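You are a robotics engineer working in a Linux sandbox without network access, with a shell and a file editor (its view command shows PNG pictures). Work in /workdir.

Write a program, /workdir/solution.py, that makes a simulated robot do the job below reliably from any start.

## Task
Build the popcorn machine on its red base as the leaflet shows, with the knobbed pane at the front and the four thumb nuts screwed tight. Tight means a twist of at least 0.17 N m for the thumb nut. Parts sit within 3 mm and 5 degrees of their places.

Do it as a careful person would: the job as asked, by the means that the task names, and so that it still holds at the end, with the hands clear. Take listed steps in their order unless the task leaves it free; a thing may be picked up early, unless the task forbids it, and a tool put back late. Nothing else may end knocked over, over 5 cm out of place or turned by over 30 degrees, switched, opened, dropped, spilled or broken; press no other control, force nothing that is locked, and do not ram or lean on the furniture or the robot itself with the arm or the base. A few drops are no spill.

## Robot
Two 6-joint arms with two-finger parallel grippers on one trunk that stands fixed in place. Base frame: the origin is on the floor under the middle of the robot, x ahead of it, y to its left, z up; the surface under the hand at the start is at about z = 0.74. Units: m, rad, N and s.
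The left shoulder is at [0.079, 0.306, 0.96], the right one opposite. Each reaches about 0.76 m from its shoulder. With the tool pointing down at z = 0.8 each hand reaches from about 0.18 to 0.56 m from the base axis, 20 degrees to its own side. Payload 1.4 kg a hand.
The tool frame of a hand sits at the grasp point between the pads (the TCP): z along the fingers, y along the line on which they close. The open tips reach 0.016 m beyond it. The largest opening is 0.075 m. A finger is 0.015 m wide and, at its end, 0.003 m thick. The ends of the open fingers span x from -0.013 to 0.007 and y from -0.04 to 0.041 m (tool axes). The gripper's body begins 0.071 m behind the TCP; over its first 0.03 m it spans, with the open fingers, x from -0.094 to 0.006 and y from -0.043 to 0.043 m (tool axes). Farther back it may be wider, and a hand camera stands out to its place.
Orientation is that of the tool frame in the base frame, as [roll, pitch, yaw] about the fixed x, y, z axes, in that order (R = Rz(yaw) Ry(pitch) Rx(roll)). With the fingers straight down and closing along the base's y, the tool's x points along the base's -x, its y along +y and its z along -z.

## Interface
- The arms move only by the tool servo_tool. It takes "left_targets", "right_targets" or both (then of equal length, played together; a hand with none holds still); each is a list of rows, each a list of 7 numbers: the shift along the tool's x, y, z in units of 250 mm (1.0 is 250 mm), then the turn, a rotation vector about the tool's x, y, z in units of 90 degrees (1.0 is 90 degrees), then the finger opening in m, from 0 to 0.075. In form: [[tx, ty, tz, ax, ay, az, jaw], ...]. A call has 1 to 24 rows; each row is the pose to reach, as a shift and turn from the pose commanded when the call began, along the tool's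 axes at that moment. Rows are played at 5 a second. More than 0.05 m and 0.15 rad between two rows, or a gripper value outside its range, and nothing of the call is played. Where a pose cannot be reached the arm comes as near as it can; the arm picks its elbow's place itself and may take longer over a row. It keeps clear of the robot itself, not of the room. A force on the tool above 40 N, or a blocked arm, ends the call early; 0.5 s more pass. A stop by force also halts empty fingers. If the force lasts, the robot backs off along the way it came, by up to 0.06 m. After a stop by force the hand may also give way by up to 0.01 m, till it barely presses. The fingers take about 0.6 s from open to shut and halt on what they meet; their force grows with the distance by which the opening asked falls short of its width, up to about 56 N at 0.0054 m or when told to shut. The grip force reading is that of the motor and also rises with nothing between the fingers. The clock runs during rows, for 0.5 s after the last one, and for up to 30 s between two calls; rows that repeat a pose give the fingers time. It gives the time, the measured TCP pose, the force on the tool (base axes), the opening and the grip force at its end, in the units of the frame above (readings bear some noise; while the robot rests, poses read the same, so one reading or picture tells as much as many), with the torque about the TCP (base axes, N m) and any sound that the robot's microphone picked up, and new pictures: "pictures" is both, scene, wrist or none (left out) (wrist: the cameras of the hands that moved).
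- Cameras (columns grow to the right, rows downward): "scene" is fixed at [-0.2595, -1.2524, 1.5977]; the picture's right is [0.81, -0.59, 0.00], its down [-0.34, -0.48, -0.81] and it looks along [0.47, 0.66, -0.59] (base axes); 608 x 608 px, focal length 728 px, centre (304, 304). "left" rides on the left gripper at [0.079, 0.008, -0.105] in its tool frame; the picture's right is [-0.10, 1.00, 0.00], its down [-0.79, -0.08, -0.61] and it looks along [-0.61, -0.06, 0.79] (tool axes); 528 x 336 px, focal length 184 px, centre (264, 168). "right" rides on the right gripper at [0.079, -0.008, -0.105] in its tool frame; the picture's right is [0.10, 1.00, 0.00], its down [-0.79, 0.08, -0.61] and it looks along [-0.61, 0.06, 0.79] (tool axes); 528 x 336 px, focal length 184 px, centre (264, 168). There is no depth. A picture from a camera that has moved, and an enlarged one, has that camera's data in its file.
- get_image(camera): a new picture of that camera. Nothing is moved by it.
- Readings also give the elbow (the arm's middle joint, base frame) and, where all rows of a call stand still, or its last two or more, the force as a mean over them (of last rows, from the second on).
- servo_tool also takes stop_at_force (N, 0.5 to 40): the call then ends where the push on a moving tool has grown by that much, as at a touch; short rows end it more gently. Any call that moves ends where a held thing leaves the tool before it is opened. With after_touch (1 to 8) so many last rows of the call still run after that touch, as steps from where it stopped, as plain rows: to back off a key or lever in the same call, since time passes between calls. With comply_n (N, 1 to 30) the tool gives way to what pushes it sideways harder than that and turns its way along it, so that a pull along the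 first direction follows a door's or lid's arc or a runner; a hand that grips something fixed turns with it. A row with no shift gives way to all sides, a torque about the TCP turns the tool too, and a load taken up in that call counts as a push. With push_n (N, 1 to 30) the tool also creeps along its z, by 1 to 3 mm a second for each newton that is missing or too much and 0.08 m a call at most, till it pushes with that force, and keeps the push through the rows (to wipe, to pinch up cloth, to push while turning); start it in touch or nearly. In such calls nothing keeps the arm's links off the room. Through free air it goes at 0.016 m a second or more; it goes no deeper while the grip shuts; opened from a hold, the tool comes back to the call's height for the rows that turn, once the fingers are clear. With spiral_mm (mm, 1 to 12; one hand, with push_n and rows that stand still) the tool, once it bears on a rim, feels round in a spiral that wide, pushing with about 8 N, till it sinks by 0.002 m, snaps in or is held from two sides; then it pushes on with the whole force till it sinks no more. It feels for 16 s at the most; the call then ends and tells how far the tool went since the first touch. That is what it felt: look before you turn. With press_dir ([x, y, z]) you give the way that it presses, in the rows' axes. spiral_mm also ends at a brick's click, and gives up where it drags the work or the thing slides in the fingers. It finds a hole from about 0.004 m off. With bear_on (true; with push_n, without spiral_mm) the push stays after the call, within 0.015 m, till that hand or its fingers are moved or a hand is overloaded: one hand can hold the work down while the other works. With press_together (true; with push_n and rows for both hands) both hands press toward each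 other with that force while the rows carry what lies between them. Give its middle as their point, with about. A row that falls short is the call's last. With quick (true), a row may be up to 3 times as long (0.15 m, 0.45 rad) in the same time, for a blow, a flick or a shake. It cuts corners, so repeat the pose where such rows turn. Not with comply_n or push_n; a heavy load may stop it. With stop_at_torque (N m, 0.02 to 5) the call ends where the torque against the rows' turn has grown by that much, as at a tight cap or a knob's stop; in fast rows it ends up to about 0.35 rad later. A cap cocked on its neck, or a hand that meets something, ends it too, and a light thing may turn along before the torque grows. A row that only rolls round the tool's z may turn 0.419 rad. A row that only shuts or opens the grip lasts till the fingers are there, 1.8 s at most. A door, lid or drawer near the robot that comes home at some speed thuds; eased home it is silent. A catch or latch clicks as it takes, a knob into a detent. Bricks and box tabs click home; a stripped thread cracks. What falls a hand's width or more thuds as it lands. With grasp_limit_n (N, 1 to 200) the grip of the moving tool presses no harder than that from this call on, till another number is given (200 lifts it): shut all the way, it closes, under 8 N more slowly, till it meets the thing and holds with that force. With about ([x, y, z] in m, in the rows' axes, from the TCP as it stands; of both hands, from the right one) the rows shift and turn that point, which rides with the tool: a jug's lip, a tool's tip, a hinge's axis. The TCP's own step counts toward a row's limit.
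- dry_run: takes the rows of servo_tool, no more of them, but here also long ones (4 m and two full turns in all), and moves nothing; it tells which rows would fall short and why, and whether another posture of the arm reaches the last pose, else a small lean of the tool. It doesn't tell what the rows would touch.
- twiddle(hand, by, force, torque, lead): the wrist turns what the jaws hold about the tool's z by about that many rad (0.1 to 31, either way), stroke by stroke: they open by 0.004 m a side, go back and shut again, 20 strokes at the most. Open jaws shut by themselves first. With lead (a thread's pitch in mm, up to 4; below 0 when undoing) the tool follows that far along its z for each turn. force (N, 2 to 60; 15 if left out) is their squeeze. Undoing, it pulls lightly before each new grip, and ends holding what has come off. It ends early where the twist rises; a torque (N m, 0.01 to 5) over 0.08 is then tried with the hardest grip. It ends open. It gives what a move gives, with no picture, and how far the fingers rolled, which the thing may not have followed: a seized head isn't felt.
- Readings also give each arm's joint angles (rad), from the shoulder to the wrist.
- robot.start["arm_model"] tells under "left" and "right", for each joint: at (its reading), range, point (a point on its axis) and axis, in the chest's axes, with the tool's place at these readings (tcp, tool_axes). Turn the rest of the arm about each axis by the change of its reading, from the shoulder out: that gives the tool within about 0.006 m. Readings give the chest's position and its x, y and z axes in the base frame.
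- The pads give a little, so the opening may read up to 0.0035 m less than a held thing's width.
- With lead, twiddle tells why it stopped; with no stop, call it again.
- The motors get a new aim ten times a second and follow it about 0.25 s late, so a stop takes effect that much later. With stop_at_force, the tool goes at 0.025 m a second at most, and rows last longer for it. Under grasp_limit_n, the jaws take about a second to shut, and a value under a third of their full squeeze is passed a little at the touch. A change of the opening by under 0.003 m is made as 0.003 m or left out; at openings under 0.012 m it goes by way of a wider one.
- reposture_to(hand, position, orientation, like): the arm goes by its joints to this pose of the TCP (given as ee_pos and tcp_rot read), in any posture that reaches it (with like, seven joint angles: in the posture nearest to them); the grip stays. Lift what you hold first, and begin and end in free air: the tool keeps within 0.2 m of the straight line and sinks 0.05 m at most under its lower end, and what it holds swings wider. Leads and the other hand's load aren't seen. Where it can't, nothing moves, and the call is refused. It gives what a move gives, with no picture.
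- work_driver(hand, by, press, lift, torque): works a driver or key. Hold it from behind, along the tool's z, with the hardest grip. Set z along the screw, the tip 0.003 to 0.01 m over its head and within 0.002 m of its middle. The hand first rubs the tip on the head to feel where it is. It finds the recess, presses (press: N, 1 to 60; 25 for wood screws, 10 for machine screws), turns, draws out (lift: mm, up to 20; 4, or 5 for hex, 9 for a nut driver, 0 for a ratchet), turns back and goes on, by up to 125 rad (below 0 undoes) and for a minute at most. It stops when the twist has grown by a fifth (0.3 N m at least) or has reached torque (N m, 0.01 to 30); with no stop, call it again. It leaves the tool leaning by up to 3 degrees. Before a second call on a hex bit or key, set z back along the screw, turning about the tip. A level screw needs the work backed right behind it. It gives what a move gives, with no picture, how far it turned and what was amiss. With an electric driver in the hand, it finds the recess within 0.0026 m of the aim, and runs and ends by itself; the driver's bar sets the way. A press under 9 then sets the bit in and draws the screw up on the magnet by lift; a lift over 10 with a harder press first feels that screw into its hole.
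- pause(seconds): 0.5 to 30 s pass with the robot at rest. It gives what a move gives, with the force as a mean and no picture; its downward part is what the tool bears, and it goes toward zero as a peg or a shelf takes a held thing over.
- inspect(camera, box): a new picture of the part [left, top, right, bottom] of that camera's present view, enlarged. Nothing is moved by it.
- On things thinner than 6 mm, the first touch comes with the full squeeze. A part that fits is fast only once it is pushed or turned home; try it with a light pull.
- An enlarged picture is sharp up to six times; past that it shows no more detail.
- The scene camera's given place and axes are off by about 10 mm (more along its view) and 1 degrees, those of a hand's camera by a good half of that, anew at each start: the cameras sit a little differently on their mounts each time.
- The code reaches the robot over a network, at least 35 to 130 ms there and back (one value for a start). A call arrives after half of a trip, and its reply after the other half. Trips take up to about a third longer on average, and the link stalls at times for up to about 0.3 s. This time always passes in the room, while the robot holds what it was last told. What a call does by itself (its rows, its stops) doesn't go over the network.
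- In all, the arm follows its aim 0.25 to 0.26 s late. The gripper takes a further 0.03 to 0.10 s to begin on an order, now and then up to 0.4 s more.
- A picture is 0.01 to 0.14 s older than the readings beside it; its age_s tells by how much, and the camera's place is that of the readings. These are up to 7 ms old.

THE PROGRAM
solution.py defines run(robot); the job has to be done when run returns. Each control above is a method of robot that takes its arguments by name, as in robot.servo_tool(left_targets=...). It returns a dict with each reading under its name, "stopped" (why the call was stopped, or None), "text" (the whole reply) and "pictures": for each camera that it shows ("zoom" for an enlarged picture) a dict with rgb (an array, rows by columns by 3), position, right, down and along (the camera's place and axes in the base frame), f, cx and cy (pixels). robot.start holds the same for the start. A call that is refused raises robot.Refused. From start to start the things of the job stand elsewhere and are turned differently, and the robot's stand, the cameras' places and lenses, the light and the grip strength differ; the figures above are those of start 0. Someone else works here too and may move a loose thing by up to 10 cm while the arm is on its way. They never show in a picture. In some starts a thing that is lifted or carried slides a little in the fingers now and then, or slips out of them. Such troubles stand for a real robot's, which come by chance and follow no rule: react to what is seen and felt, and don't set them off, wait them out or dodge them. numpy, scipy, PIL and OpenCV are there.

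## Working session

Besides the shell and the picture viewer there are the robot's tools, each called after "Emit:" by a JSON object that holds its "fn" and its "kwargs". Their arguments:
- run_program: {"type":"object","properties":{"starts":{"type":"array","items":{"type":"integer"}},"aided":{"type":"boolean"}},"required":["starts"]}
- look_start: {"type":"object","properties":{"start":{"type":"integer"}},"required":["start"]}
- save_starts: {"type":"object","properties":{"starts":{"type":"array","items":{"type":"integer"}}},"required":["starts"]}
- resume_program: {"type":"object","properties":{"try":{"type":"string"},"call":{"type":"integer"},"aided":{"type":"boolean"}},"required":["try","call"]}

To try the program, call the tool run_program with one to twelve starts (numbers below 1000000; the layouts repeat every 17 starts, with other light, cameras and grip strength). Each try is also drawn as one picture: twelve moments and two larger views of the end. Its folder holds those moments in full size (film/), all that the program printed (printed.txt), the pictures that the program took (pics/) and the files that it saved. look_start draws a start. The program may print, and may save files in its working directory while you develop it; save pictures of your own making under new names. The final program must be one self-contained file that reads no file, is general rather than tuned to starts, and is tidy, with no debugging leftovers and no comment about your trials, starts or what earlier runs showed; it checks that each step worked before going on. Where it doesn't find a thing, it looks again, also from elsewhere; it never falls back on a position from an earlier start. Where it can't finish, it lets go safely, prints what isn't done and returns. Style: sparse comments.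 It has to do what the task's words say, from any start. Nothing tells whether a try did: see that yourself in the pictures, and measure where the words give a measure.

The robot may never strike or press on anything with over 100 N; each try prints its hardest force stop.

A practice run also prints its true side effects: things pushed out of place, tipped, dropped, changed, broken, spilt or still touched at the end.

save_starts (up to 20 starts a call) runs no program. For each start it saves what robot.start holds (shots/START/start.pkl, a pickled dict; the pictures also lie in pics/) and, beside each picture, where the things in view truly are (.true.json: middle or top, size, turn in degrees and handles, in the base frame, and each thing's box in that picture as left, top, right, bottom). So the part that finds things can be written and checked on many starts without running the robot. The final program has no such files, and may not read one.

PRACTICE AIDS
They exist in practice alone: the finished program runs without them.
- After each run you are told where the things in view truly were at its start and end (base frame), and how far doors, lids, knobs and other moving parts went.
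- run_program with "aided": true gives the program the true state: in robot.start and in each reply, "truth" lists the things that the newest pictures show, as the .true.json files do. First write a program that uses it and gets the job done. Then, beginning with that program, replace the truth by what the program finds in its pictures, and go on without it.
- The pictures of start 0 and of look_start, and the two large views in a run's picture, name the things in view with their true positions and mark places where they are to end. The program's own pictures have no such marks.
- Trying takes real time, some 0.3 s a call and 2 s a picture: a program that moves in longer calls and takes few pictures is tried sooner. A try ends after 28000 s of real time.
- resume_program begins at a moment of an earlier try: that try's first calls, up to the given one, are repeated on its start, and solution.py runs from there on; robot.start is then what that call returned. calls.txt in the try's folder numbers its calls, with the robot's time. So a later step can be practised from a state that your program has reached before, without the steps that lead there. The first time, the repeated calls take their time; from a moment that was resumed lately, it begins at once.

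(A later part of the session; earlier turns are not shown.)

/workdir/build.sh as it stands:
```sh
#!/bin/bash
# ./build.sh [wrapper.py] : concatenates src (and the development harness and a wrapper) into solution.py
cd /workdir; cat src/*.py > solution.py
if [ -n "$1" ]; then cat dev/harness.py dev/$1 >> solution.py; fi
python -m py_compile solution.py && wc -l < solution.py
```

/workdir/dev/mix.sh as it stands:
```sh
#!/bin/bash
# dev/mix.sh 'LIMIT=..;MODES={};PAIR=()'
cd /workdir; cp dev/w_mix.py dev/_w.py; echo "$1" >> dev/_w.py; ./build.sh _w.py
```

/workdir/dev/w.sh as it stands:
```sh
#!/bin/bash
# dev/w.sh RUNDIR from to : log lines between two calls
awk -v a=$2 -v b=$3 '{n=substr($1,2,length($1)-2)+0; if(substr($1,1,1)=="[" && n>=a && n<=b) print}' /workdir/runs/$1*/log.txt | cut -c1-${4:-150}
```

```bash
cd /workdir && dev/mix.sh 'LIMIT=28;PAIR=(20,21);MODES={20:[5,6,9,7,8,10,11,12],21:[5,6,9,7,8,11,12,10],17:[5,6,7,8,13,17,16,15,14],19:[5,6,7,8,13,14,15,16,17],18:[5,14,6,7,8,12,11],22:[5,6,7,8,13,18,19,14]}'
```

```text
2243
```

Emit:
{"fn": "run_program", "kwargs": {"starts": [17,18,19,20,21,22], "aided": true}}

```text
start 17: the program ran to its end; ended at 1126 s after 706 calls; force stops 0; side effects: none; picture: runs/030_start17/film.png
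truly, at the start (base frame, m): popcorn machine base middle [0.471, -0.227, 0.792], turned -89.0 degrees; steel pan middle [0.291, -0.678, 0.75], turned 122.0 degrees; heater ring middle [0.269, -0.346, 0.751], turned -139.0 degrees; popping pot middle [0.661, -0.219, 0.764], turned -75.0 degrees; brass stirrer middle [0.539, -0.409, 0.757], turned -62.0 degrees; popping pot lid middle [0.398, -0.419, 0.755], turned -101.0 degrees; corner post middle [0.34, 0.155, 0.833], turned -90.0 degrees; corner post middle [0.4, 0.155, 0.833], turned -90.0 degrees; corner post middle [0.46, 0.155, 0.833], turned -90.0 degrees; corner post middle [0.52, 0.155, 0.833], turned -90.0 degrees; wide pane middle [0.53, 0.0, 0.809], turned -90.0 degrees; narrow pane middle [0.48, 0.0, 0.809], turned -90.0 degrees; narrow pane middle [0.43, 0.0, 0.809], turned -90.0 degrees; serving pane middle [0.374, 0.0, 0.809], turned -90.0 degrees; machine roof middle [0.492, -0.61, 0.754], turned -95.0 degrees; popcorn sign middle [0.33, 0.0, 0.784], turned -90.0 degrees
truly, at the end (base frame, m): popcorn machine base middle [0.417, -0.222, 0.792], turned -116.0 degrees; steel pan middle [0.291, -0.678, 0.75], turned 122.0 degrees; heater ring middle [0.269, -0.346, 0.751], turned -139.0 degrees; popping pot middle [0.661, -0.219, 0.764], turned -75.0 degrees; brass stirrer middle [0.539, -0.409, 0.757], turned -62.0 degrees; popping pot lid middle [0.398, -0.419, 0.755], turned -101.0 degrees; corner post middle [0.513, -0.179, 0.849], turned 154.0 degrees; corner post middle [0.444, -0.323, 0.849], turned 154.0 degrees; corner post middle [0.395, -0.123, 0.849], turned -26.0 degrees; corner post middle [0.327, -0.267, 0.849], turned 64.0 degrees; wide pane middle [0.53, 0.0, 0.809], turned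 -90.0 degrees; narrow pane middle [0.48, 0.0, 0.809], turned -90.0 degrees; narrow pane middle [0.43, 0.0, 0.809], turned -90.0 degrees; serving pane middle [0.374, 0.0, 0.809], turned -90.0 degrees; machine roof middle [0.481, -0.613, 0.754], turned -107.0 degrees; popcorn sign middle [0.33, 0.0, 0.784], turned -90.0 degrees

start 18: the program ran to its end; ended at 1423 s after 1028 calls; force stops 0; side effects: none; picture: runs/030_start18/film.png
truly, at the start (base frame, m): popcorn machine base middle [0.485, -0.112, 0.792], turned 149.0 degrees; steel pan middle [0.335, -0.521, 0.75], turned 7.0 degrees; heater ring middle [0.303, -0.344, 0.751], turned -150.0 degrees; popping pot middle [0.589, -0.314, 0.764], turned -160.0 degrees; brass stirrer middle [0.299, -0.143, 0.757], turned -88.0 degrees; popping pot lid middle [0.442, -0.314, 0.755], turned -61.0 degrees; corner post middle [0.39, 0.255, 0.833], turned -90.0 degrees; corner post middle [0.45, 0.255, 0.833], turned -90.0 degrees; corner post middle [0.51, 0.255, 0.833], turned -90.0 degrees; corner post middle [0.57, 0.255, 0.833], turned -90.0 degrees; wide pane middle [0.58, 0.1, 0.809], turned -90.0 degrees; narrow pane middle [0.53, 0.1, 0.809], turned -90.0 degrees; narrow pane middle [0.48, 0.1, 0.809], turned -90.0 degrees; serving pane middle [0.424, 0.1, 0.809], turned -90.0 degrees; machine roof middle [0.552, -0.49, 0.754], turned -174.0 degrees; popcorn sign middle [0.38, 0.1, 0.784], turned -90.0 degrees
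truly, at the end (base frame, m): popcorn machine base middle [0.428, -0.17, 0.792], turned 157.0 degrees; steel pan middle [0.335, -0.521, 0.75], turned 7.0 degrees; heater ring middle [0.298, -0.348, 0.751], turned -152.0 degrees; popping pot middle [0.589, -0.314, 0.764], turned -160.0 degrees; brass stirrer middle [0.299, -0.143, 0.757], turned -88.0 degrees; popping pot lid middle [0.44, -0.319, 0.755], turned -60.0 degrees; corner post middle [0.32, -0.31, 0.751], turned 121.0 degrees; corner post middle [0.475, -0.264, 0.849], turned 157.0 degrees; corner post middle [0.38, -0.081, 0.849], turned -114.0 degrees; corner post middle [0.328, -0.201, 0.849], turned 157.0 degrees; wide pane middle [0.58, 0.1, 0.809], turned -90.0 degrees; narrow pane middle [0.53, 0.1, 0.809], turned -90.0 degrees; narrow pane middle [0.48, 0.1, 0.809], turned -90.0 degrees; serving pane middle [0.454, -0.109, 0.854], turned 156.0 degrees; machine roof middle [0.552, -0.49, 0.754], turned -174.0 degrees; popcorn sign middle [0.38, 0.1, 0.784], turned -90.0 degrees

start 19: the program ran to its end; ended at 1230 s after 697 calls; force stops 0; side effects: pm nut2 is still touched; picture: runs/030_start19/film.png
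truly, at the start (base frame, m): popcorn machine base middle [0.422, -0.211, 0.792], turned -91.0 degrees; steel pan middle [0.286, -0.591, 0.75], turned -84.0 degrees; heater ring middle [0.267, -0.468, 0.751], turned -114.0 degrees; popping pot middle [0.552, -0.384, 0.764], turned -71.0 degrees; brass stirrer middle [0.255, -0.311, 0.757], turned -132.0 degrees; popping pot lid middle [0.401, -0.384, 0.755], turned -96.0 degrees; corner post middle [0.34, 0.155, 0.833], turned -90.0 degrees; corner post middle [0.4, 0.155, 0.833], turned -90.0 degrees; corner post middle [0.46, 0.155, 0.833], turned -90.0 degrees; corner post middle [0.52, 0.155, 0.833], turned -90.0 degrees; wide pane middle [0.53, 0.0, 0.809], turned -90.0 degrees; narrow pane middle [0.48, 0.0, 0.809], turned -90.0 degrees; narrow pane middle [0.43, 0.0, 0.809], turned -90.0 degrees; serving pane middle [0.374, 0.0, 0.809], turned -90.0 degrees; machine roof middle [0.491, -0.642, 0.754], turned 146.0 degrees; popcorn sign middle [0.33, 0.0, 0.784], turned -90.0 degrees
truly, at the end (base frame, m): popcorn machine base middle [0.376, -0.221, 0.792], turned -111.0 degrees; steel pan middle [0.286, -0.591, 0.75], turned -84.0 degrees; heater ring middle [0.267, -0.468, 0.751], turned -114.0 degrees; popping pot middle [0.552, -0.384, 0.764], turned -71.0 degrees; brass stirrer middle [0.255, -0.311, 0.757], turned -132.0 degrees; popping pot lid middle [0.401, -0.384, 0.755], turned -96.0 degrees; corner post middle [0.468, -0.17, 0.849], turned 158.0 degrees; corner post middle [0.411, -0.319, 0.849], turned 160.0 degrees; corner post middle [0.346, -0.124, 0.849], turned -21.0 degrees; corner post middle [0.29, -0.274, 0.849], turned 159.0 degrees; wide pane middle [0.53, 0.0, 0.809], turned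 -90.0 degrees; narrow pane middle [0.48, 0.0, 0.809], turned -90.0 degrees; narrow pane middle [0.43, 0.0, 0.809], turned -90.0 degrees; serving pane middle [0.374, 0.0, 0.809], turned -90.0 degrees; machine roof middle [0.379, -0.221, 0.934], turned -111.0 degrees; popcorn sign middle [0.33, 0.0, 0.784], turned -90.0 degrees

start 20: the program ran to its end; ended at 1395 s after 896 calls; force stops 0; side effects: none; picture: runs/030_start20/film.png
truly, at the start (base frame, m): popcorn machine base middle [0.391, -0.186, 0.792], turned -86.0 degrees; steel pan middle [0.285, -0.609, 0.75], turned -4.0 degrees; heater ring middle [0.268, -0.445, 0.751], turned -123.0 degrees; popping pot middle [0.573, -0.282, 0.764], turned -110.0 degrees; brass stirrer middle [0.234, -0.349, 0.757], turned 13.0 degrees; popping pot lid middle [0.375, -0.355, 0.755], turned -90.0 degrees; corner post middle [0.34, 0.205, 0.833], turned -90.0 degrees; corner post middle [0.4, 0.205, 0.833], turned -90.0 degrees; corner post middle [0.46, 0.205, 0.833], turned -90.0 degrees; corner post middle [0.52, 0.205, 0.833], turned -90.0 degrees; wide pane middle [0.53, 0.05, 0.809], turned -90.0 degrees; narrow pane middle [0.48, 0.05, 0.809], turned -90.0 degrees; narrow pane middle [0.43, 0.05, 0.809], turned -90.0 degrees; serving pane middle [0.374, 0.05, 0.809], turned -90.0 degrees; machine roof middle [0.502, -0.547, 0.754], turned 65.0 degrees; popcorn sign middle [0.33, 0.05, 0.784], turned -90.0 degrees
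truly, at the end (base frame, m): popcorn machine base middle [0.422, -0.212, 0.792], turned -111.0 degrees; steel pan middle [0.285, -0.609, 0.75], turned -4.0 degrees; heater ring middle [0.268, -0.445, 0.751], turned -123.0 degrees; popping pot middle [0.573, -0.282, 0.764], turned -110.0 degrees; brass stirrer middle [0.229, -0.345, 0.757], turned 21.0 degrees; popping pot lid middle [0.375, -0.355, 0.755], turned -90.0 degrees; corner post middle [0.516, -0.148, 0.877], turned 143.0 degrees; corner post middle [0.282, -0.109, 0.75], turned -97.0 degrees; corner post middle [0.457, -0.311, 0.849], turned 159.0 degrees; corner post middle [0.261, -0.361, 0.75], turned 142.0 degrees; wide pane middle [0.53, 0.05, 0.809], turned -90.0 degrees; narrow pane middle [0.395, -0.294, 0.854], turned 166.0 degrees; narrow pane middle [0.469, -0.146, 0.854], turned 160.0 degrees; serving pane middle [0.295, -0.168, 0.782], turned -110.0 degrees; machine roof middle [0.502, -0.547, 0.754], turned 65.0 degrees; popcorn sign middle [0.33, 0.05, 0.784], turned -90.0 degrees

start 21: the program ran to its end; ended at 1330 s after 686 calls; force stops 0; side effects: pm door is still touched; picture: runs/030_start21/film.png
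truly, at the start (base frame, m): popcorn machine base middle [0.503, -0.163, 0.792], turned -96.0 degrees; steel pan middle [0.323, -0.629, 0.75], turned -106.0 degrees; heater ring middle [0.371, -0.458, 0.751], turned 147.0 degrees; popping pot middle [0.591, -0.363, 0.764], turned 174.0 degrees; brass stirrer middle [0.31, -0.366, 0.757], turned -7.0 degrees; popping pot lid middle [0.448, -0.352, 0.755], turned -86.0 degrees; corner post middle [0.39, 0.205, 0.833], turned -90.0 degrees; corner post middle [0.45, 0.205, 0.833], turned -90.0 degrees; corner post middle [0.51, 0.205, 0.833], turned -90.0 degrees; corner post middle [0.57, 0.205, 0.833], turned -90.0 degrees; wide pane middle [0.58, 0.05, 0.809], turned -90.0 degrees; narrow pane middle [0.53, 0.05, 0.809], turned -90.0 degrees; narrow pane middle [0.48, 0.05, 0.809], turned -90.0 degrees; serving pane middle [0.424, 0.05, 0.809], turned -90.0 degrees; machine roof middle [0.512, -0.578, 0.754], turned 88.0 degrees; popcorn sign middle [0.38, 0.05, 0.784], turned -90.0 degrees
truly, at the end (base frame, m): popcorn machine base middle [0.43, -0.184, 0.792], turned -111.0 degrees; steel pan middle [0.323, -0.629, 0.75], turned -106.0 degrees; heater ring middle [0.371, -0.458, 0.751], turned 147.0 degrees; popping pot middle [0.591, -0.363, 0.764], turned 174.0 degrees; brass stirrer middle [0.31, -0.366, 0.757], turned -7.0 degrees; popping pot lid middle [0.448, -0.352, 0.755], turned -86.0 degrees; corner post middle [0.523, -0.134, 0.849], turned 159.0 degrees; corner post middle [0.402, -0.087, 0.849], turned -111.0 degrees; corner post middle [0.465, -0.284, 0.849], turned 159.0 degrees; corner post middle [0.343, -0.236, 0.849], turned 159.0 degrees; wide pane middle [0.58, 0.05, 0.809], turned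 -90.0 degrees; narrow pane middle [0.53, 0.05, 0.809], turned -90.0 degrees; narrow pane middle [0.462, -0.111, 0.854], turned 159.0 degrees; serving pane middle [0.184, -0.471, 0.995], turned 123.0 degrees; machine roof middle [0.512, -0.578, 0.754], turned 88.0 degrees; popcorn sign middle [0.38, 0.05, 0.784], turned -90.0 degrees
While withdrawing: no free way for the right arm

start 22: the program ran to its end; ended at 1260 s after 764 calls; force stops 0; side effects: pm nut3 is still touched; picture: runs/030_start22/film.png
truly, at the start (base frame, m): popcorn machine base middle [0.529, -0.129, 0.792], turned -83.0 degrees; steel pan middle [0.342, -0.491, 0.75], turned -92.0 degrees; heater ring middle [0.318, -0.335, 0.751], turned 104.0 degrees; popping pot middle [0.635, -0.299, 0.764], turned -178.0 degrees; brass stirrer middle [0.285, -0.148, 0.757], turned -4.0 degrees; popping pot lid middle [0.468, -0.312, 0.755], turned -93.0 degrees; corner post middle [0.39, 0.255, 0.833], turned -90.0 degrees; corner post middle [0.45, 0.255, 0.833], turned -90.0 degrees; corner post middle [0.51, 0.255, 0.833], turned -90.0 degrees; corner post middle [0.57, 0.255, 0.833], turned -90.0 degrees; wide pane middle [0.58, 0.1, 0.809], turned -90.0 degrees; narrow pane middle [0.53, 0.1, 0.809], turned -90.0 degrees; narrow pane middle [0.48, 0.1, 0.809], turned -90.0 degrees; serving pane middle [0.424, 0.1, 0.809], turned -90.0 degrees; machine roof middle [0.562, -0.518, 0.754], turned -64.0 degrees; popcorn sign middle [0.38, 0.1, 0.784], turned -90.0 degrees
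truly, at the end (base frame, m): popcorn machine base middle [0.405, -0.165, 0.792], turned -110.0 degrees; steel pan middle [0.342, -0.491, 0.75], turned -92.0 degrees; heater ring middle [0.318, -0.335, 0.751], turned 104.0 degrees; popping pot middle [0.635, -0.299, 0.764], turned -178.0 degrees; brass stirrer middle [0.285, -0.148, 0.757], turned -4.0 degrees; popping pot lid middle [0.464, -0.33, 0.755], turned -87.0 degrees; corner post middle [0.496, -0.112, 0.849], turned 159.0 degrees; corner post middle [0.373, -0.069, 0.849], turned -110.0 degrees; corner post middle [0.32, -0.22, 0.849], turned 160.0 degrees; wide pane middle [0.58, 0.1, 0.809], turned -90.0 degrees; narrow pane middle [0.53, 0.1, 0.809], turned -90.0 degrees; narrow pane middle [0.48, 0.1, 0.809], turned -90.0 degrees; serving pane middle [0.424, 0.1, 0.809], turned -90.0 degrees; machine roof middle [0.408, -0.167, 0.934], turned -109.0 degrees; popcorn sign middle [0.38, 0.1, 0.784], turned -90.0 degrees; kernel cup middle [0.443, -0.178, 0.931], turned -132.0 degrees
```

```bash
cd /workdir; cat dev/lg.sh; for s in 17 19; do echo "=== $s"; grep -E "STEP|TROUBLE|GAVE|PLACED|TRUTH|Error|END|DRAG" runs/030_start$s/log.txt | cut -c1-200; done
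```

```text
#!/bin/bash
# dev/lg.sh RUN [pattern] : short log of each start
for r in /workdir/runs/$1*; do echo == $(basename $r); grep -E "${2:-TROUBLE|PLACED|refind|!|REFUSED|Error|Trouble|END|not seen|drag plan|relay|pass|base }" $r/log.txt | grep -v "   fit" | cut -c1-${3:-170}; done
=== 17
[89] DRAG wall 193 cpu 43 sim 119
[108] STEP 5 ('post', (np.int64(-80), np.int64(65), -27), 0, 27) wall 232 cpu 46 sim 177
[150] PLACED post [-0.2  0.3 -0.4 -0.4  4.   9.5] 0.1
[151] TRUTH 5 [('post', [-81.0, 64.0, 59.0], 0)]
[151] STEP 6 ('post', (np.int64(80), np.int64(65), -27), 0, 27) wall 297 cpu 52 sim 235
[197] PLACED post [0.2 0.3 0.  1.8 0.5 6.7] 0.07
[198] TRUTH 6 [('post', [-81.0, 64.0, 59.0], 0), ('post', [79.0, 66.0, 59.0], 0)]
[198] STEP 7 ('post', (np.int64(-80), np.int64(-65), -27), 0, 27) wall 373 cpu 62 sim 306
[289] PLACED post [-1.1 -0.3 -0.3 -9.9 26.2 16.7] 0.4
[290] TRUTH 7 [('post', [-81.0, 64.0, 59.0], 0), ('post', [79.0, 66.0, 59.0], 0), ('post', [-79.0, -66.0, 59.0], 0)]
[290] STEP 8 ('post', (np.int64(80), np.int64(-65), -27), 0, 27) wall 590 cpu 95 sim 444
[359] PLACED post [ 0.1  0.1  0.9 -0.8 -2.1  4.4] 0.52
[360] TRUTH 8 [('post', [-81.0, 64.0, 59.0], 0), ('post', [79.0, 66.0, 59.0], 0), ('post', [-79.0, -66.0, 59.0], 0), ('post', [80.0, -65.0, 59.0], 0)]
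[360] STEP 13 ('roof', (0, 0, 130), 0, 17) wall 705 cpu 111 sim 549
[369] TROUBLE the roof is not where it was persist>install>fetch>pick>grasp:1436
[392] TROUBLE the right arm is held back persist>install>fetch>relay>pick>reach:773
[393] TROUBLE the roof could not be brought within reach persist>install>fetch:1558
[475] TROUBLE the roof did not go in persist>install>seat:2009
[533] TROUBLE the roof did not go in persist>install>seat:2009
[585] TROUBLE the roof did not go in persist>install>seat:2009
[637] TROUBLE the roof did not go in persist>install>seat:2009
[696] TROUBLE the roof did not go in persist>install>seat:2009
[696] GAVE UP 13 the roof did not go in
[706] END wall 1650 cpu 202 sim 1126
=== 19
[89] DRAG wall 195 cpu 42 sim 125
[121] STEP 5 ('post', (np.int64(-80), np.int64(65), -27), 0, 27) wall 259 cpu 47 sim 206
[166] PLACED post [ 0.2 -0.   0.3 -1.5  2.5  0.2] 0.2
[167] TRUTH 5 [('post', [-80.0, 64.0, 59.0], 0)]
[167] STEP 6 ('post', (np.int64(80), np.int64(65), -27), 0, 27) wall 332 cpu 56 sim 267
[213] PLACED post [-0.1  0.8  0.2 16.   1.2 13.1] 0.23
[214] TRUTH 6 [('post', [-80.0, 64.0, 59.0], 0), ('post', [80.0, 65.0, 59.0], 0)]
[214] STEP 7 ('post', (np.int64(-80), np.int64(-65), -27), 0, 27) wall 430 cpu 72 sim 346
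[266] PLACED post [ 0.1 -0.7 -0.4 -2.6  1.7 -5.6] 0.13
[267] TRUTH 7 [('post', [-80.0, 64.0, 59.0], 0), ('post', [80.0, 65.0, 59.0], 0), ('post', [-80.0, -66.0, 59.0], 0)]
[267] STEP 8 ('post', (np.int64(80), np.int64(-65), -27), 0, 27) wall 558 cpu 92 sim 434
[331] PLACED post [-0.2 -0.2  0.3 -2.4  2.2  0.7] 0.15
[332] TRUTH 8 [('post', [-80.0, 64.0, 59.0], 0), ('post', [80.0, 65.0, 59.0], 0), ('post', [-80.0, -66.0, 59.0], 0), ('post', [80.0, -64.0, 59.0], 0)]
[332] STEP 13 ('roof', (0, 0, 130), 0, 17) wall 673 cpu 106 sim 538
[385] PLACED roof [ 1.5  1.8  0.2 -3.1  3.  -2.5] 1.0
[386] TROUBLE the roof does not sit right persist>install:2033
[420] PLACED roof [-0.2 -1.2  1.1 -1.3  1.5 -0.3] 0.65
[421] TRUTH 13 [('post', [-80.0, 64.0, 59.0], 0), ('post', [79.0, 65.0, 59.0], 0), ('post', [-80.0, -66.0, 59.0], 0), ('post', [80.0, -64.0, 59.0], 0), ('roof', [1.0, -2.0, 144.0], 0)]
[421] STEP 14 ('nut', (np.int64(-80), np.int64(65), 138), 0, 9) wall 870 cpu 141 sim 680
[656] PLACED nut [-1.2 -0.6  1.3 -2.1  1.3 -0.7] 0.83
[657] TRUTH 14 [('post', [-81.0, 65.0, 59.0], 0), ('post', [79.0, 65.0, 59.0], 0), ('post', [-80.0, -66.0, 59.0], 0), ('post', [80.0, -64.0, 59.0], 0), ('roof', [-1.0, -0.0, 144.0], 0)]
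[657] STEP 15 ('nut', (np.int64(80), np.int64(65), 138), 0, 9) wall 1595 cpu 238 sim 1135
[665] TROUBLE the nut is not where it was persist>install>fetch>pick>grasp:1436
    if time.time()-T0>LIMIT*60: raise TimeoutError('wall limit')
TimeoutError: wall limit
```

```bash
cd /workdir && dev/w.sh runs/030_start19 421 657 | grep -v "fit \|leans\|   sight" | cut -c1-210
```

```text
awk: fatal: cannot open file `/workdir/runs/runs/030_start19*/log.txt' for reading: No such file or directory
```

```bash
cd /workdir && dev/w.sh 030_start19 421 657 | grep -v "fit \|leans\|   sight" | cut -c1-190
```

```text
[421] TRUTH 13 [('post', [-80.0, 64.0, 59.0], 0), ('post', [79.0, 65.0, 59.0], 0), ('post', [-80.0, -66.0, 59.0], 0), ('post', [80.0, -64.0, 59.0], 0)
[421] STEP 14 ('nut', (np.int64(-80), np.int64(65), 138), 0, 9) wall 870 cpu 141 sim 680
[421] strokes [ 4  4  0 19 21 21 21  2]
[421] direct nut inf
[421] relay nut right 1.91 [ 290.6 -383.2  738.6] [ 0.   0.  19.5] [-0.1 -0.1 -1. ]
[431] gap nut 23.5
[442] direct nut 1.18
[451] gap nut 23.2
[456] view left 0.31 0.73 0.0
[463] hover [ 0.6 -0.8 -2.  -6.1  3.9 -0. ]
[469] hover [-0.4 -0.5 -4.3 -3.1  1.2  0. ]
[474] hover [ 0.3 -0.9 -1.5 -4.6 -2.2  0. ]
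[479] hover [-0.2  0.6  2.   0.1  4.3 -0. ]
[484] hover [-0.4 -1.2 -3.5 -4.  -1.9  0. ]
[485]   nut down [-0.3 -0.7  8.6] [ 0.4  0.1 -1. ]
[486]   nut stirred [-2.5 -0.8  8.4] [ 0.3 -0.1  0.5]
[490]   nut seen [-3.2 -2.2  0. ] 8.328673491423967 [0.6 3.3]
[495] hover [-1.  -0.4  3.2 -0.3  0.7  0. ]
[500] hover [-1.8 -0.   0.6  4.6  4.4  0. ]
[505] hover [-0.4 -0.6  0.2  1.3 -1.2 -0. ]
[506]   nut down [-0.   0.6  6.3] [-0.   0.2 -0.8]
[507]   nut stirred [0.4 1.5 6.3] [ 0.3 -0.2  0.9]
[511]   nut seen [-1.2 -0.5  0. ] 6.036478291921554 [13.3 16.1]
[516] hover [ 0.2 -1.1 -2.9 -2.6 -3.8 -0. ]
[522] hover [-0.8 -0.6  1.   2.7  5.3 -0. ]
[527] hover [-0.2 -0.2  0.6  3.8 -1.1 -0. ]
[528]   nut down [1.  1.4 5.6] [ 0.1  0.2 -2. ]
[529]   nut stirred [1.4 1.7 5.8] [-0.  -0.4  1.9]
[533]   nut seen [-1.1 -0.6  0. ] 5.869458900024105 [21.1 14.7]
[540] hover [ 3.6  1.3  4.3  7.  -0.5 -0. ]
[545] hover [ 3.4  1.1  2.2  3.6 -1.8 -0. ]
[550] hover [ 0.5 -1.2  2.2  3.5 -2.5  0. ]
[555] hover [-0.9  1.2  1.6  4.7 -2.   0. ]
[556]   nut down [0. 1. 6.] [ 0.1  0.  -0. ]
[557]   nut stirred [0.1 0.2 5.7] [ 0.1 -0.4  1.7]
[561]   nut seen [-0.4 -0.2  0. ] 5.742462702588269 [13.5 11.7]
[563]   nut turned [-0.8  0.2  5.4] [ 0.1 -0.5 -3. ] 0.355
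[570]   stroke 0 21 10 0.248 23.8 [-1.1  3.7 -2.   7.2  7.6  0.9] [ 0.1 11.5  0.   4.6 11.1  2.5] [0.17, -0.04, 0.1] 12.4
[574]   stroke 1 21 10 0.845 23.8 [-0.8  1.5  2.4 -2.2 -5.5 12.7] [-0.1 25.6 -5.9 10.  -1.2 16. ] [0.04, 0.05, 0.07] 11.3
[578]   stroke 2 21 10 0.474 23.8 [-0.5  1.   1.4  5.3  1.2  3.3] [ 5.  19.7  0.2  4.3  7.8 10.6] [-0.03, 0.0, 0.14] 10.5
[582]   stroke 3 21 10 0.642 23.8 [-0.6  0.4  1.7  2.9 -0.5  5.4] [ 5.2 22.2 -2.8  6.5  5.1 13.2] [-0.04, 0.07, 0.09] 10.8
[587]   PROBE [-0.8 -1.   4.7]
[590]   stroke 4 21 10 0.218 23.8 [ 0.7 -0.4  1.3  4.2  3.1  3.5] [ 8.9 14.7  7.6  1.1  7.7 14.9] [0.04, -0.01, 0.09] 10.8
[594]   stroke 5 21 10 0.323 23.8 [0.4 0.1 1.3 0.1 0.  3.6] [ 5.7 16.7  4.3  3.   2.5 12. ] [0.11, 0.08, 0.11] 11.1
[598]   stroke 6 21 10 0.619 23.8 [ 0.5 -0.3  1.7  3.  -0.7 10.5] [ 7.8 20.2  0.4  8.2  5.8 21.4] [-0.01, 0.0, 0.12] 10.6
[602]   stroke 7 21 10 0.343 23.8 [0.1 0.5 1.8 1.7 1.2 7.7] [ 5.3 17.5  5.3  2.   4.8 15.9] [0.05, 0.05, 0.11] 11.4
[607]   PROBE [-1.2 -1.4  3.6]
[610]   stroke 8 21 10 0.495 23.8 [ 0.4 -0.5  1.5  5.4  1.2  4.2] [ 9.2 19.1  1.5  5.5  8.3 16. ] [0.0, 0.03, 0.11] 10.1
[614]   stroke 9 21 10 0.29 23.8 [0.1 0.5 0.6 4.8 5.8 9. ] [ 7.1 14.1  6.2  2.   9.5 18.7] [0.02, 0.0, 0.09] 11.1
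[618]   stroke 10 21 10 0.79 23.8 [ 0.2 -0.3  1.8  4.  -2.2  9.2] [ 7.7 23.2 -4.1 10.9  6.2 19.8] [0.04, 0.05, 0.11] 10.5
[622]   stroke 11 21 10 0.435 23.8 [ 0.4  0.2  1.2  6.   4.1 12.8] [ 8.3 16.3  4.9  5.  10.5 24. ] [0.08, -0.01, 0.1] 10.0
[627]   PROBE [-1.4 -1.8  2.2]
[630]   stroke 12 21 10 0.595 23.8 [ 0.7  0.   0.9  2.9 -0.6  9.5] [ 7.2 18.5 -0.2  9.8  5.6 19.7] [0.07, 0.04, 0.12] 10.7
[634]   stroke 13 21 10 0.89 23.8 [  4.8  -5.8   0.3 -16.3 -17.5  -1.7] [ 13.7  19.7  -6.4  23.4 -18.5  16.9] [0.06, -0.04, 0.12] 5.4
[638]   stroke 14 21 13.0 0.512 24.4 [ 2.6 -2.1 -1.7 -5.8 -2.   4.9] [ 9.8 11.9 -0.7 14.7 -3.3 18.3] [0.1, -0.09, 0.13] 10.6
[642]   stroke 15 21 13.0 1.07 24.4 [ 0.4  0.5 -1.8  8.1  1.3 12.2] [  8.2  20.3 -13.5  22.4  11.5  23.1] [0.13, -0.09, 0.1] 10.6
[647]   PROBE [-1.4 -1.5  1.7]
[650]   stroke 16 21 13.0 0.798 24.4 [ 0.2  0.3 -1.7  8.5  6.1 12.7] [ 9.1 16.4 -6.6 15.5 13.5 24.4] [0.1, -0.02, 0.18] 11.2
[656] PLACED nut [-1.2 -0.6  1.3 -2.1  1.3 -0.7] 0.83
[656] CHECKPOINT 14 time 1135
[657] TRUTH 14 [('post', [-81.0, 65.0, 59.0], 0), ('post', [79.0, 65.0, 59.0], 0), ('post', [-80.0, -66.0, 59.0], 0), ('post', [80.0, -64.0, 59.0], 0)
[657] STEP 15 ('nut', (np.int64(80), np.int64(65), 138), 0, 9) wall 1595 cpu 238 sim 1135
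[657] strokes [ 7  8 24 24 24 24 23 12]
[657] direct nut 0.94
```

```bash
cd /workdir && for s in 18 22; do echo "=== $s"; grep -E "STEP|TROUBLE|GAVE|PLACED|Error|END|DRAG|nut |stroke|PROBE|!" runs/030_start$s/log.txt | grep -v "   fit" | sed 's/np.int64//g' | cut -c1-170; done
```

```text
=== 18
[87] DRAG wall 169 cpu 41 sim 113
[111] TROUBLE the base is not where it was persist>bring_base>drag>grasp:1436
[139] STEP 5 ('post', ((-80), (-65), -27), 0, 27) wall 258 cpu 49 sim 236
[197] PLACED post [-0.4 -0.5  0.1 -6.1 -0.7 17.7] 0.12
[198] STEP 14 ('nut', ((-80), (-65), 138), 0, 9) wall 358 cpu 63 sim 326
[198] strokes [ 1  0  0  0  9 17 19 19]
[198] direct nut 1.16
[209] gap nut 23.4
[231]   nut down [-0.5  1.4  6.9] [-0.4 -0.8  0.2]
[232]   nut stirred [-0.7  2.3  7.1] [ 0.1 -0.1 -1.5]
[236]   nut seen [-0.1 -0.1  0. ] 6.49779309878562 [-8.8 15.5]
[238]   nut turned [-0.4 -0.4  5.1] [-0.9 -0.5 -1.2] 2.719
[247]   ! servo_tool {'right hand out of reach, approached as far as the arm can': 'row 17 (row 17: the arm would meet the other arm; short by 0.0 m and 0.087 rad)'}
[247]   stroke 0 19 10 0.96 24.2 [ -2.7  -1.5  -1.5  14.6  13.  225.6] [ 5.1 12.8 -6.8 -2.3  5.3  1.7] [0.11, -0.02, 0.12] 10.8
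[249]   ! servo_tool {'right hand out of reach, approached as far as the arm can': 'row 1 (row 1: the arm would meet the other arm; short by 0.004 m and 0.087 rad)'}
[252] TROUBLE row 1 steps farther than a row can; nothing moved persist>install>tighten>steer>send>call>call>_answer:54
[253]   ! servo_tool {'right hand out of reach, approached as far as the arm can': 'row 4 (row 4: the arm would meet the other arm; short by 0.004 m and 0.0 rad)'}
[254]   ! servo_tool {'the right forearm leant on something, up to 7 N': ''}
[258]   ! servo_tool {'heard': 'thud'}
[262] TROUBLE the nut is not where it was persist>install>tighten:1970
[273] refind nut 0.0 [  97.4  523.8 -193.8  -13.4   -4.2 2293.2]
[307] refind nut 0.16 [-172.7 -222.8 -193.8  -13.4   -4.2 2292.6]
[339] refind nut 0.17 [-154.9 -249.6 -193.9  -13.5   -3.9 2284.1]
[340] TROUBLE the nut was not found again persist>refind:2079
[348] refind nut 0.0 [ 109.9  531.3 -193.8  -13.4   -4.2 2293.2]
[380] refind nut 0.17 [-154.3 -249.1 -194.   -13.5   -4.1 2287.6]
[412] refind nut 0.15 [-154.3 -249.1 -194.   -13.5   -4.1 2287.6]
[413] TROUBLE the nut was not found again persist>refind:2079
[423] refind nut 0.0 [  19.9  516.3 -193.8  -13.4   -4.2 2293.2]
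[455] refind nut 0.16 [-172.8 -222.1 -193.8  -13.5   -4.3 2297.3]
[487] refind nut 0.15 [-155.6 -246.6 -194.   -13.4   -4.2 2293.7]
[488] TROUBLE the nut was not found again persist>refind:2079
[496] refind nut 0.0 [ 160.9  289.5 -193.6  -13.4   -4.2 2294.1]
[528] refind nut 0.17 [-172.7 -222.2 -193.8  -13.5   -4.4 2293.4]
[560] refind nut 0.16 [-154.3 -249.8 -193.9  -13.5   -3.9 2284.2]
[561] TROUBLE the nut was not found again persist>refind:2079
[571] refind nut 0.0 [ 182.4  631.3 -193.8  -13.4   -4.2 2293.2]
[603] refind nut 0.17 [-172.9 -222.8 -193.8  -13.6   -4.3 2298.5]
[635] refind nut 0.15 [-154.6 -249.6 -193.9  -13.4   -3.9 2283.5]
[636] TROUBLE the nut was not found again persist>refind:2079
[644] refind nut 0.0 [ 179.9  671.3 -193.8  -13.4   -4.2 2293.2]
[676] refind nut 0.17 [-174.  -222.3 -193.8  -13.6   -4.3 2291.1]
[708] refind nut 0.16 [-172.7 -222.  -193.8  -13.5   -4.4 2290.2]
[709] TROUBLE the nut was not found again persist>refind:2079
[709] GAVE UP 14 the nut was not found again
[710] STEP 6 ('post', ((-80), (65), -27), 0, 27) wall 854 cpu 112 sim 942
[776] PLACED post [ 0.4 -0.7 -0.2 -4.2 -4.1 28. ] 0.19
[777] STEP 7 ('post', ((80), (-65), -27), 0, 27) wall 966 cpu 125 sim 1036
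[837] PLACED post [-0.   0.3  0.2 -2.6 -1.2 -1. ] 0.13
[838] STEP 8 ('post', ((80), (65), -27), 0, 27) wall 1062 cpu 135 sim 1128
[903] PLACED post [ 0.  -0.2 -0.8 -3.4 -4.4  1.1] 0.2
[904] STEP 12 ('knobbed pane', (0, -65, 0), 0, 130) wall 1190 cpu 153 sim 1230
[992] PLACED knobbed pane [ -0.1   2.4   0.1   4.6   1.2 -14.2] 0.43
[993] STEP 11 ('wide pane', (0, 65, 0), 0, 130) wall 1439 cpu 215 sim 1380
[994]   ! servo_tool {'right hand out of reach, approached as far as the arm can': 'row 1 (row 1: the arm would meet the other arm; short by 0.004 m and 0.0 rad)'}
[995] TROUBLE the right arm was stopped on its way persist>install>fetch>pick>rest>travel:912
[996]   ! servo_tool {'right hand out of reach, approached as far as the arm can': 'row 1 (row 1: the arm would meet the other arm; short by 0.012 m and 0.017 rad)'}
[997]   ! servo_tool {'right hand out of reach, approached as far as the arm can': 'row 1 (row 1: the arm would meet the other arm; short by 0.014 m and 0.017 rad)'}
[998]   ! servo_tool {'right hand out of reach, approached as far as the arm can': 'row 1 (row 1: the arm would meet the other arm; short by 0.012 m and 0.0 rad)'}
[999] TROUBLE the right arm was stopped on its way persist>install>fetch>pick>rest>travel:912
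[1000]   ! servo_tool {'right hand out of reach, approached as far as the arm can': 'row 1 (row 1: the arm would meet the other arm; short by 0.014 m and 0.017 rad)'}
[1001]   ! servo_tool {'right hand out of reach, approached as far as the arm can': 'row 1 (row 1: the arm would meet the other arm; short by 0.013 m and 0.017 rad)'}
[1002]   ! servo_tool {'right hand out of reach, approached as far as the arm can': 'row 1 (row 1: the arm would meet the other arm; short by 0.011 m and 0.0 rad)'}
[1003] TROUBLE the right arm was stopped on its way persist>install>fetch>pick>rest>travel:912
[1004]   ! servo_tool {'right hand out of reach, approached as far as the arm can': 'row 1 (row 1: the arm would meet the other arm; short by 0.013 m and 0.017 rad)'}
[1005]   ! servo_tool {'right hand out of reach, approached as far as the arm can': 'row 1 (row 1: the arm would meet the other arm; short by 0.014 m and 0.017 rad)'}
[1006]   ! servo_tool {'right hand out of reach, approached as far as the arm can': 'row 1 (row 1: the arm would meet the other arm; short by 0.011 m and 0.0 rad)'}
[1007] TROUBLE the right arm was stopped on its way persist>install>fetch>pick>rest>travel:912
[1008]   ! servo_tool {'right hand out of reach, approached as far as the arm can': 'row 1 (row 1: the arm would meet the other arm; short by 0.014 m and 0.017 rad)'}
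[1009]   ! servo_tool {'right hand out of reach, approached as far as the arm can': 'row 1 (row 1: the arm would meet the other arm; short by 0.014 m and 0.017 rad)'}
[1010]   ! servo_tool {'right hand out of reach, approached as far as the arm can': 'row 1 (row 1: the arm would meet the other arm; short by 0.011 m and 0.0 rad)'}
[1011] TROUBLE the right arm was stopped on its way persist>install>fetch>pick>rest>travel:912
[1012]   ! servo_tool {'right hand out of reach, approached as far as the arm can': 'row 1 (row 1: the arm would meet the other arm; short by 0.014 m and 0.017 rad)'}
[1013]   ! servo_tool {'right hand out of reach, approached as far as the arm can': 'row 1 (row 1: the arm would meet the other arm; short by 0.014 m and 0.017 rad)'}
[1014]   ! servo_tool {'right hand out of reach, approached as far as the arm can': 'row 1 (row 1: the arm would meet the other arm; short by 0.01 m and 0.0 rad)'}
[1015] TROUBLE the right arm was stopped on its way persist>install>fetch>pick>rest>travel:912
[1016]   ! servo_tool {'right hand out of reach, approached as far as the arm can': 'row 1 (row 1: the arm would meet the other arm; short by 0.014 m and 0.017 rad)'}
[1017]   ! servo_tool {'right hand out of reach, approached as far as the arm can': 'row 1 (row 1: the arm would meet the other arm; short by 0.014 m and 0.017 rad)'}
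[1018]   ! servo_tool {'right hand out of reach, approached as far as the arm can': 'row 1 (row 1: the arm would meet the other arm; short by 0.011 m and 0.0 rad)'}
[1019] TROUBLE the right arm was stopped on its way persist>install>fetch>pick>rest>travel:912
[1020]   ! servo_tool {'right hand out of reach, approached as far as the arm can': 'row 1 (row 1: the arm would meet the other arm; short by 0.014 m and 0.017 rad)'}
[1021]   ! servo_tool {'right hand out of reach, approached as far as the arm can': 'row 1 (row 1: the arm would meet the other arm; short by 0.014 m and 0.017 rad)'}
[1022]   ! servo_tool {'right hand out of reach, approached as far as the arm can': 'row 1 (row 1: the arm would meet the other arm; short by 0.011 m and 0.0 rad)'}
[1023] TROUBLE the right arm was stopped on its way persist>install>fetch>pick>rest>travel:912
[1023] GAVE UP 11 the right arm was stopped on its way
[1028] END wall 1482 cpu 225 sim 1423
=== 22
[89] DRAG wall 200 cpu 42 sim 122
[113] STEP 5 ('post', ((-80), (65), -27), 0, 27) wall 254 cpu 46 sim 192
[172] PLACED post [-0.   0.2 -0.3 -7.9  0.   4.5] 0.23
[173] STEP 6 ('post', ((-80), (-65), -27), 0, 27) wall 364 cpu 59 sim 284
[230] PLACED post [-0.3  0.  -0.6 -2.  -3.   8.3] 0.15
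[231] STEP 7 ('post', ((80), (65), -27), 0, 27) wall 474 cpu 70 sim 378
[308] PLACED post [ 0.1 -0.3  0.4 -1.1 -4.   3.7] 0.25
[309] STEP 8 ('post', ((80), (-65), -27), 0, 27) wall 613 cpu 84 sim 493
[384] PLACED post [ 0.4 -0.1  0.4 -0.9 -2.4 -7.5] 0.26
[385] STEP 13 ('roof', (0, 0, 130), 0, 17) wall 740 cpu 98 sim 599
[476] PLACED roof [-0.5 -1.1  1.4 -2.4  2.9  1.5] 0.82
[477] STEP 18 ('cup', (0, 36, 119.7), 0, 18.3) wall 879 cpu 117 sim 727
[510] PLACED cup [-2.3  1.6  1.9 -5.5  1.3 -0.2] 1.12
[511] TROUBLE the cup does not sit right persist>install:2033
[543] PLACED cup [-1.4  0.8  1.8 -6.7  1.9 -1.7] 1.04
[544] TROUBLE the cup does not sit right persist>install:2033
[576] PLACED cup [-2.3  1.8  1.7 -6.7  0.2  3.5] 0.98
[577] STEP 19 ('sign', (0, -10, 143), 0, 15) wall 1082 cpu 156 sim 887
[578] TROUBLE the sign could not be brought within reach persist>install>fetch:1558
[580] TROUBLE the sign could not be brought within reach persist>install>fetch:1558
[581] TROUBLE the sign could not be brought within reach persist>install>fetch:1558
[582] TROUBLE the sign could not be brought within reach persist>install>fetch:1558
[583] TROUBLE the sign could not be brought within reach persist>install>fetch:1558
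[584] TROUBLE the sign could not be brought within reach persist>install>fetch:1558
[585] TROUBLE the sign could not be brought within reach persist>install>fetch:1558
[586] TROUBLE the sign could not be brought within reach persist>install>fetch:1558
[586] GAVE UP 19 the sign could not be brought within reach
[589] STEP 14 ('nut', ((-80), (65), 138), 0, 9) wall 1106 cpu 164 sim 908
[589] strokes [ 2  0  0  0 13 17 19  1]
[589] direct nut 1.3
[601] gap nut 23.8
[635]   nut down [-0.7  0.3  6.3] [ 0.4 -0.2 -1.2]
[636]   nut stirred [-0.2  0.6  6.2] [ 0.2 -0.6  0.3]
[640]   nut seen [-0.5  0.2  0. ] 6.052950476508334 [14.1  9. ]
[642]   nut turned [-0.7 -1.4  5.5] [ 0.4 -0.3 -2.8] 0.54
[644]   ! servo_tool {'right hand out of reach, approached as far as the arm can': 'row 1 (row 1: the arm would meet the other arm; short by 0.005 m and 0.0 rad)'}
[650]   ! servo_tool {'right hand out of reach, approached as far as the arm can': 'row 17 (row 17: the arm would meet the other arm; short by 0.0 m and 0.07 rad)'}
[650]   stroke 0 19 10 -0.061 24.1 [ -4.3  -1.5  -3.6  -9.8  12.9 345.6] [  3.  -15.2  -6.3   2.5   1.5   4.5] [0.02, 0.04, 0.14] 14.0
[652]   ! servo_tool {'right hand out of reach, approached as far as the arm can': 'row 1 (row 1: the arm would meet the other arm; short by 0.003 m and 0.105 rad)'}
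[655] TROUBLE row 1 steps farther than a row can; nothing moved persist>install>tighten>steer>send>call>call>_answer:54
[656]   ! servo_tool {'right hand out of reach, approached as far as the arm can': 'row 3 (row 3: the arm would meet the other arm; short by 0.005 m and 0.0 rad)'}
[657]   ! servo_tool {'right hand out of reach, approached as far as the arm can': 'row 1 (row 1: the arm would meet the other arm; short by 0.007 m and 0.0 rad)'}
[665]   stroke 0 19 10 5.301 24.3 [-4.1  2.3 -1.1 11.5  9.7 12.7] [  2.   34.7 -29.9  23.3  10.5  16. ] [-0.02, 0.03, 0.1] 9.5
[669]   stroke 1 19 10 4.831 23.8 [-1.7 -0.8  2.7  4.4 -1.7  6.6] [  6.2  36.9 -22.6  19.9  -1.8  16.8] [-0.05, 0.08, 0.11] 12.5
[673]   stroke 2 19 10 5.738 24.3 [-2.7  2.   2.9  9.9 -6.   9.9] [  0.6  41.3 -29.5  27.   -0.2  13.3] [0.03, 0.11, 0.15] 13.7
[677]   stroke 3 19 10 5.699 23.9 [-2.3  1.   2.5  8.  -2.1 12.7] [  3.2  40.1 -28.8  27.2   1.5  19.9] [-0.02, 0.05, 0.08] 8.3
[682]   PROBE [-1.3 -0.7  4.5]
[685]   stroke 4 19 10 3.444 24.3 [ 0.   0.6  3.  10.3 -1.8  9.9] [  7.4  31.2 -11.1  20.2   3.9  21. ] [0.07, 0.05, 0.14] 13.0
[689]   stroke 5 19 10 2.779 23.9 [ 0.3  0.5  4.2  7.3 -2.2 12. ] [ 7.1 30.1 -5.  15.8  1.6 24. ] [0.08, 0.07, 0.09] 7.3
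[693]   stroke 6 19 10 2.218 24.3 [ 0.5  0.2  3.2 12.  -0.5  4.6] [ 9.2 27.  -2.7 12.7  5.2 16.1] [0.02, 0.0, 0.11] 12.4
[697]   stroke 7 19 10 3.046 23.9 [ 0.4  0.3  2.9  7.3 -2.   9.9] [ 7.4 29.  -8.3 18.5  1.3 21.7] [0.06, 0.02, 0.07] 7.6
[702]   PROBE [-1.5 -1.1  3.1]
[705]   stroke 8 19 10 3.847 24.3 [ 0.1  1.   2.2 15.2 -2.9  6.7] [  7.8  32.  -15.   24.1   6.8  16.6] [0.06, 0.07, 0.1] 11.0
[709]   stroke 9 19 10 1.628 23.9 [ 0.   1.7  3.  13.4 -1.5  3.3] [ 6.1 24.7  0.8  9.7  5.  10.5] [0.04, 0.07, 0.1] 7.7
[713]   stroke 10 19 10 3.679 24.3 [-0.9  2.7  2.7 11.5 -6.3  8. ] [  1.9  31.9 -14.1  21.4   0.9  12.2] [0.03, 0.08, 0.11] 12.4
[717]   stroke 11 19 10 2.396 23.8 [ 0.4  0.8  2.9 11.3 -1.3  6.7] [ 7.8 27.  -4.  15.   4.4 17.3] [0.01, 0.07, 0.02] 12.0
[722]   PROBE [-1.5 -1.2  1.7]
[725]   stroke 12 19 10 2.94 23.8 [ 1.2 -0.2  3.   9.1 -3.6  7.6] [ 9.5 28.5 -7.3 20.2  2.  21.4] [0.04, 0.06, 0.11] 10.0
[729]   stroke 13 19 10 2.587 24.1 [ 0.4  1.1  2.3 10.6 -2.   6.8] [ 7.  26.5 -6.  17.3  3.3 16.7] [0.12, 0.04, 0.09] 12.5
[733]   ! servo_tool {'stopped': 'stopped in row 15 (right hand): the held thing left the tool; the commanded pose is now the measured one'}
[733]   stroke 14 19 10 2.517 0.0 [  4.2  -4.1   5.6   0.9 -36.9 567. ] [  3.2  27.6 -35.   66.8  -4.   -4.8] [0.03, 0.09, -0.02] 40.1
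[738] TROUBLE the nut is not where it was persist>install>tighten:1970
[750] TROUBLE the right arm is held back persist>install>tighten>reach:773
[755] TROUBLE the right arm is held back persist>install>tighten>reach:773
[760] TROUBLE the right arm is held back persist>install>tighten>reach:773
    log('TROUBLE', trouble, where_from(self))
    if time.time()-T0>LIMIT*60: raise TimeoutError('wall limit')
TimeoutError: wall limit
```

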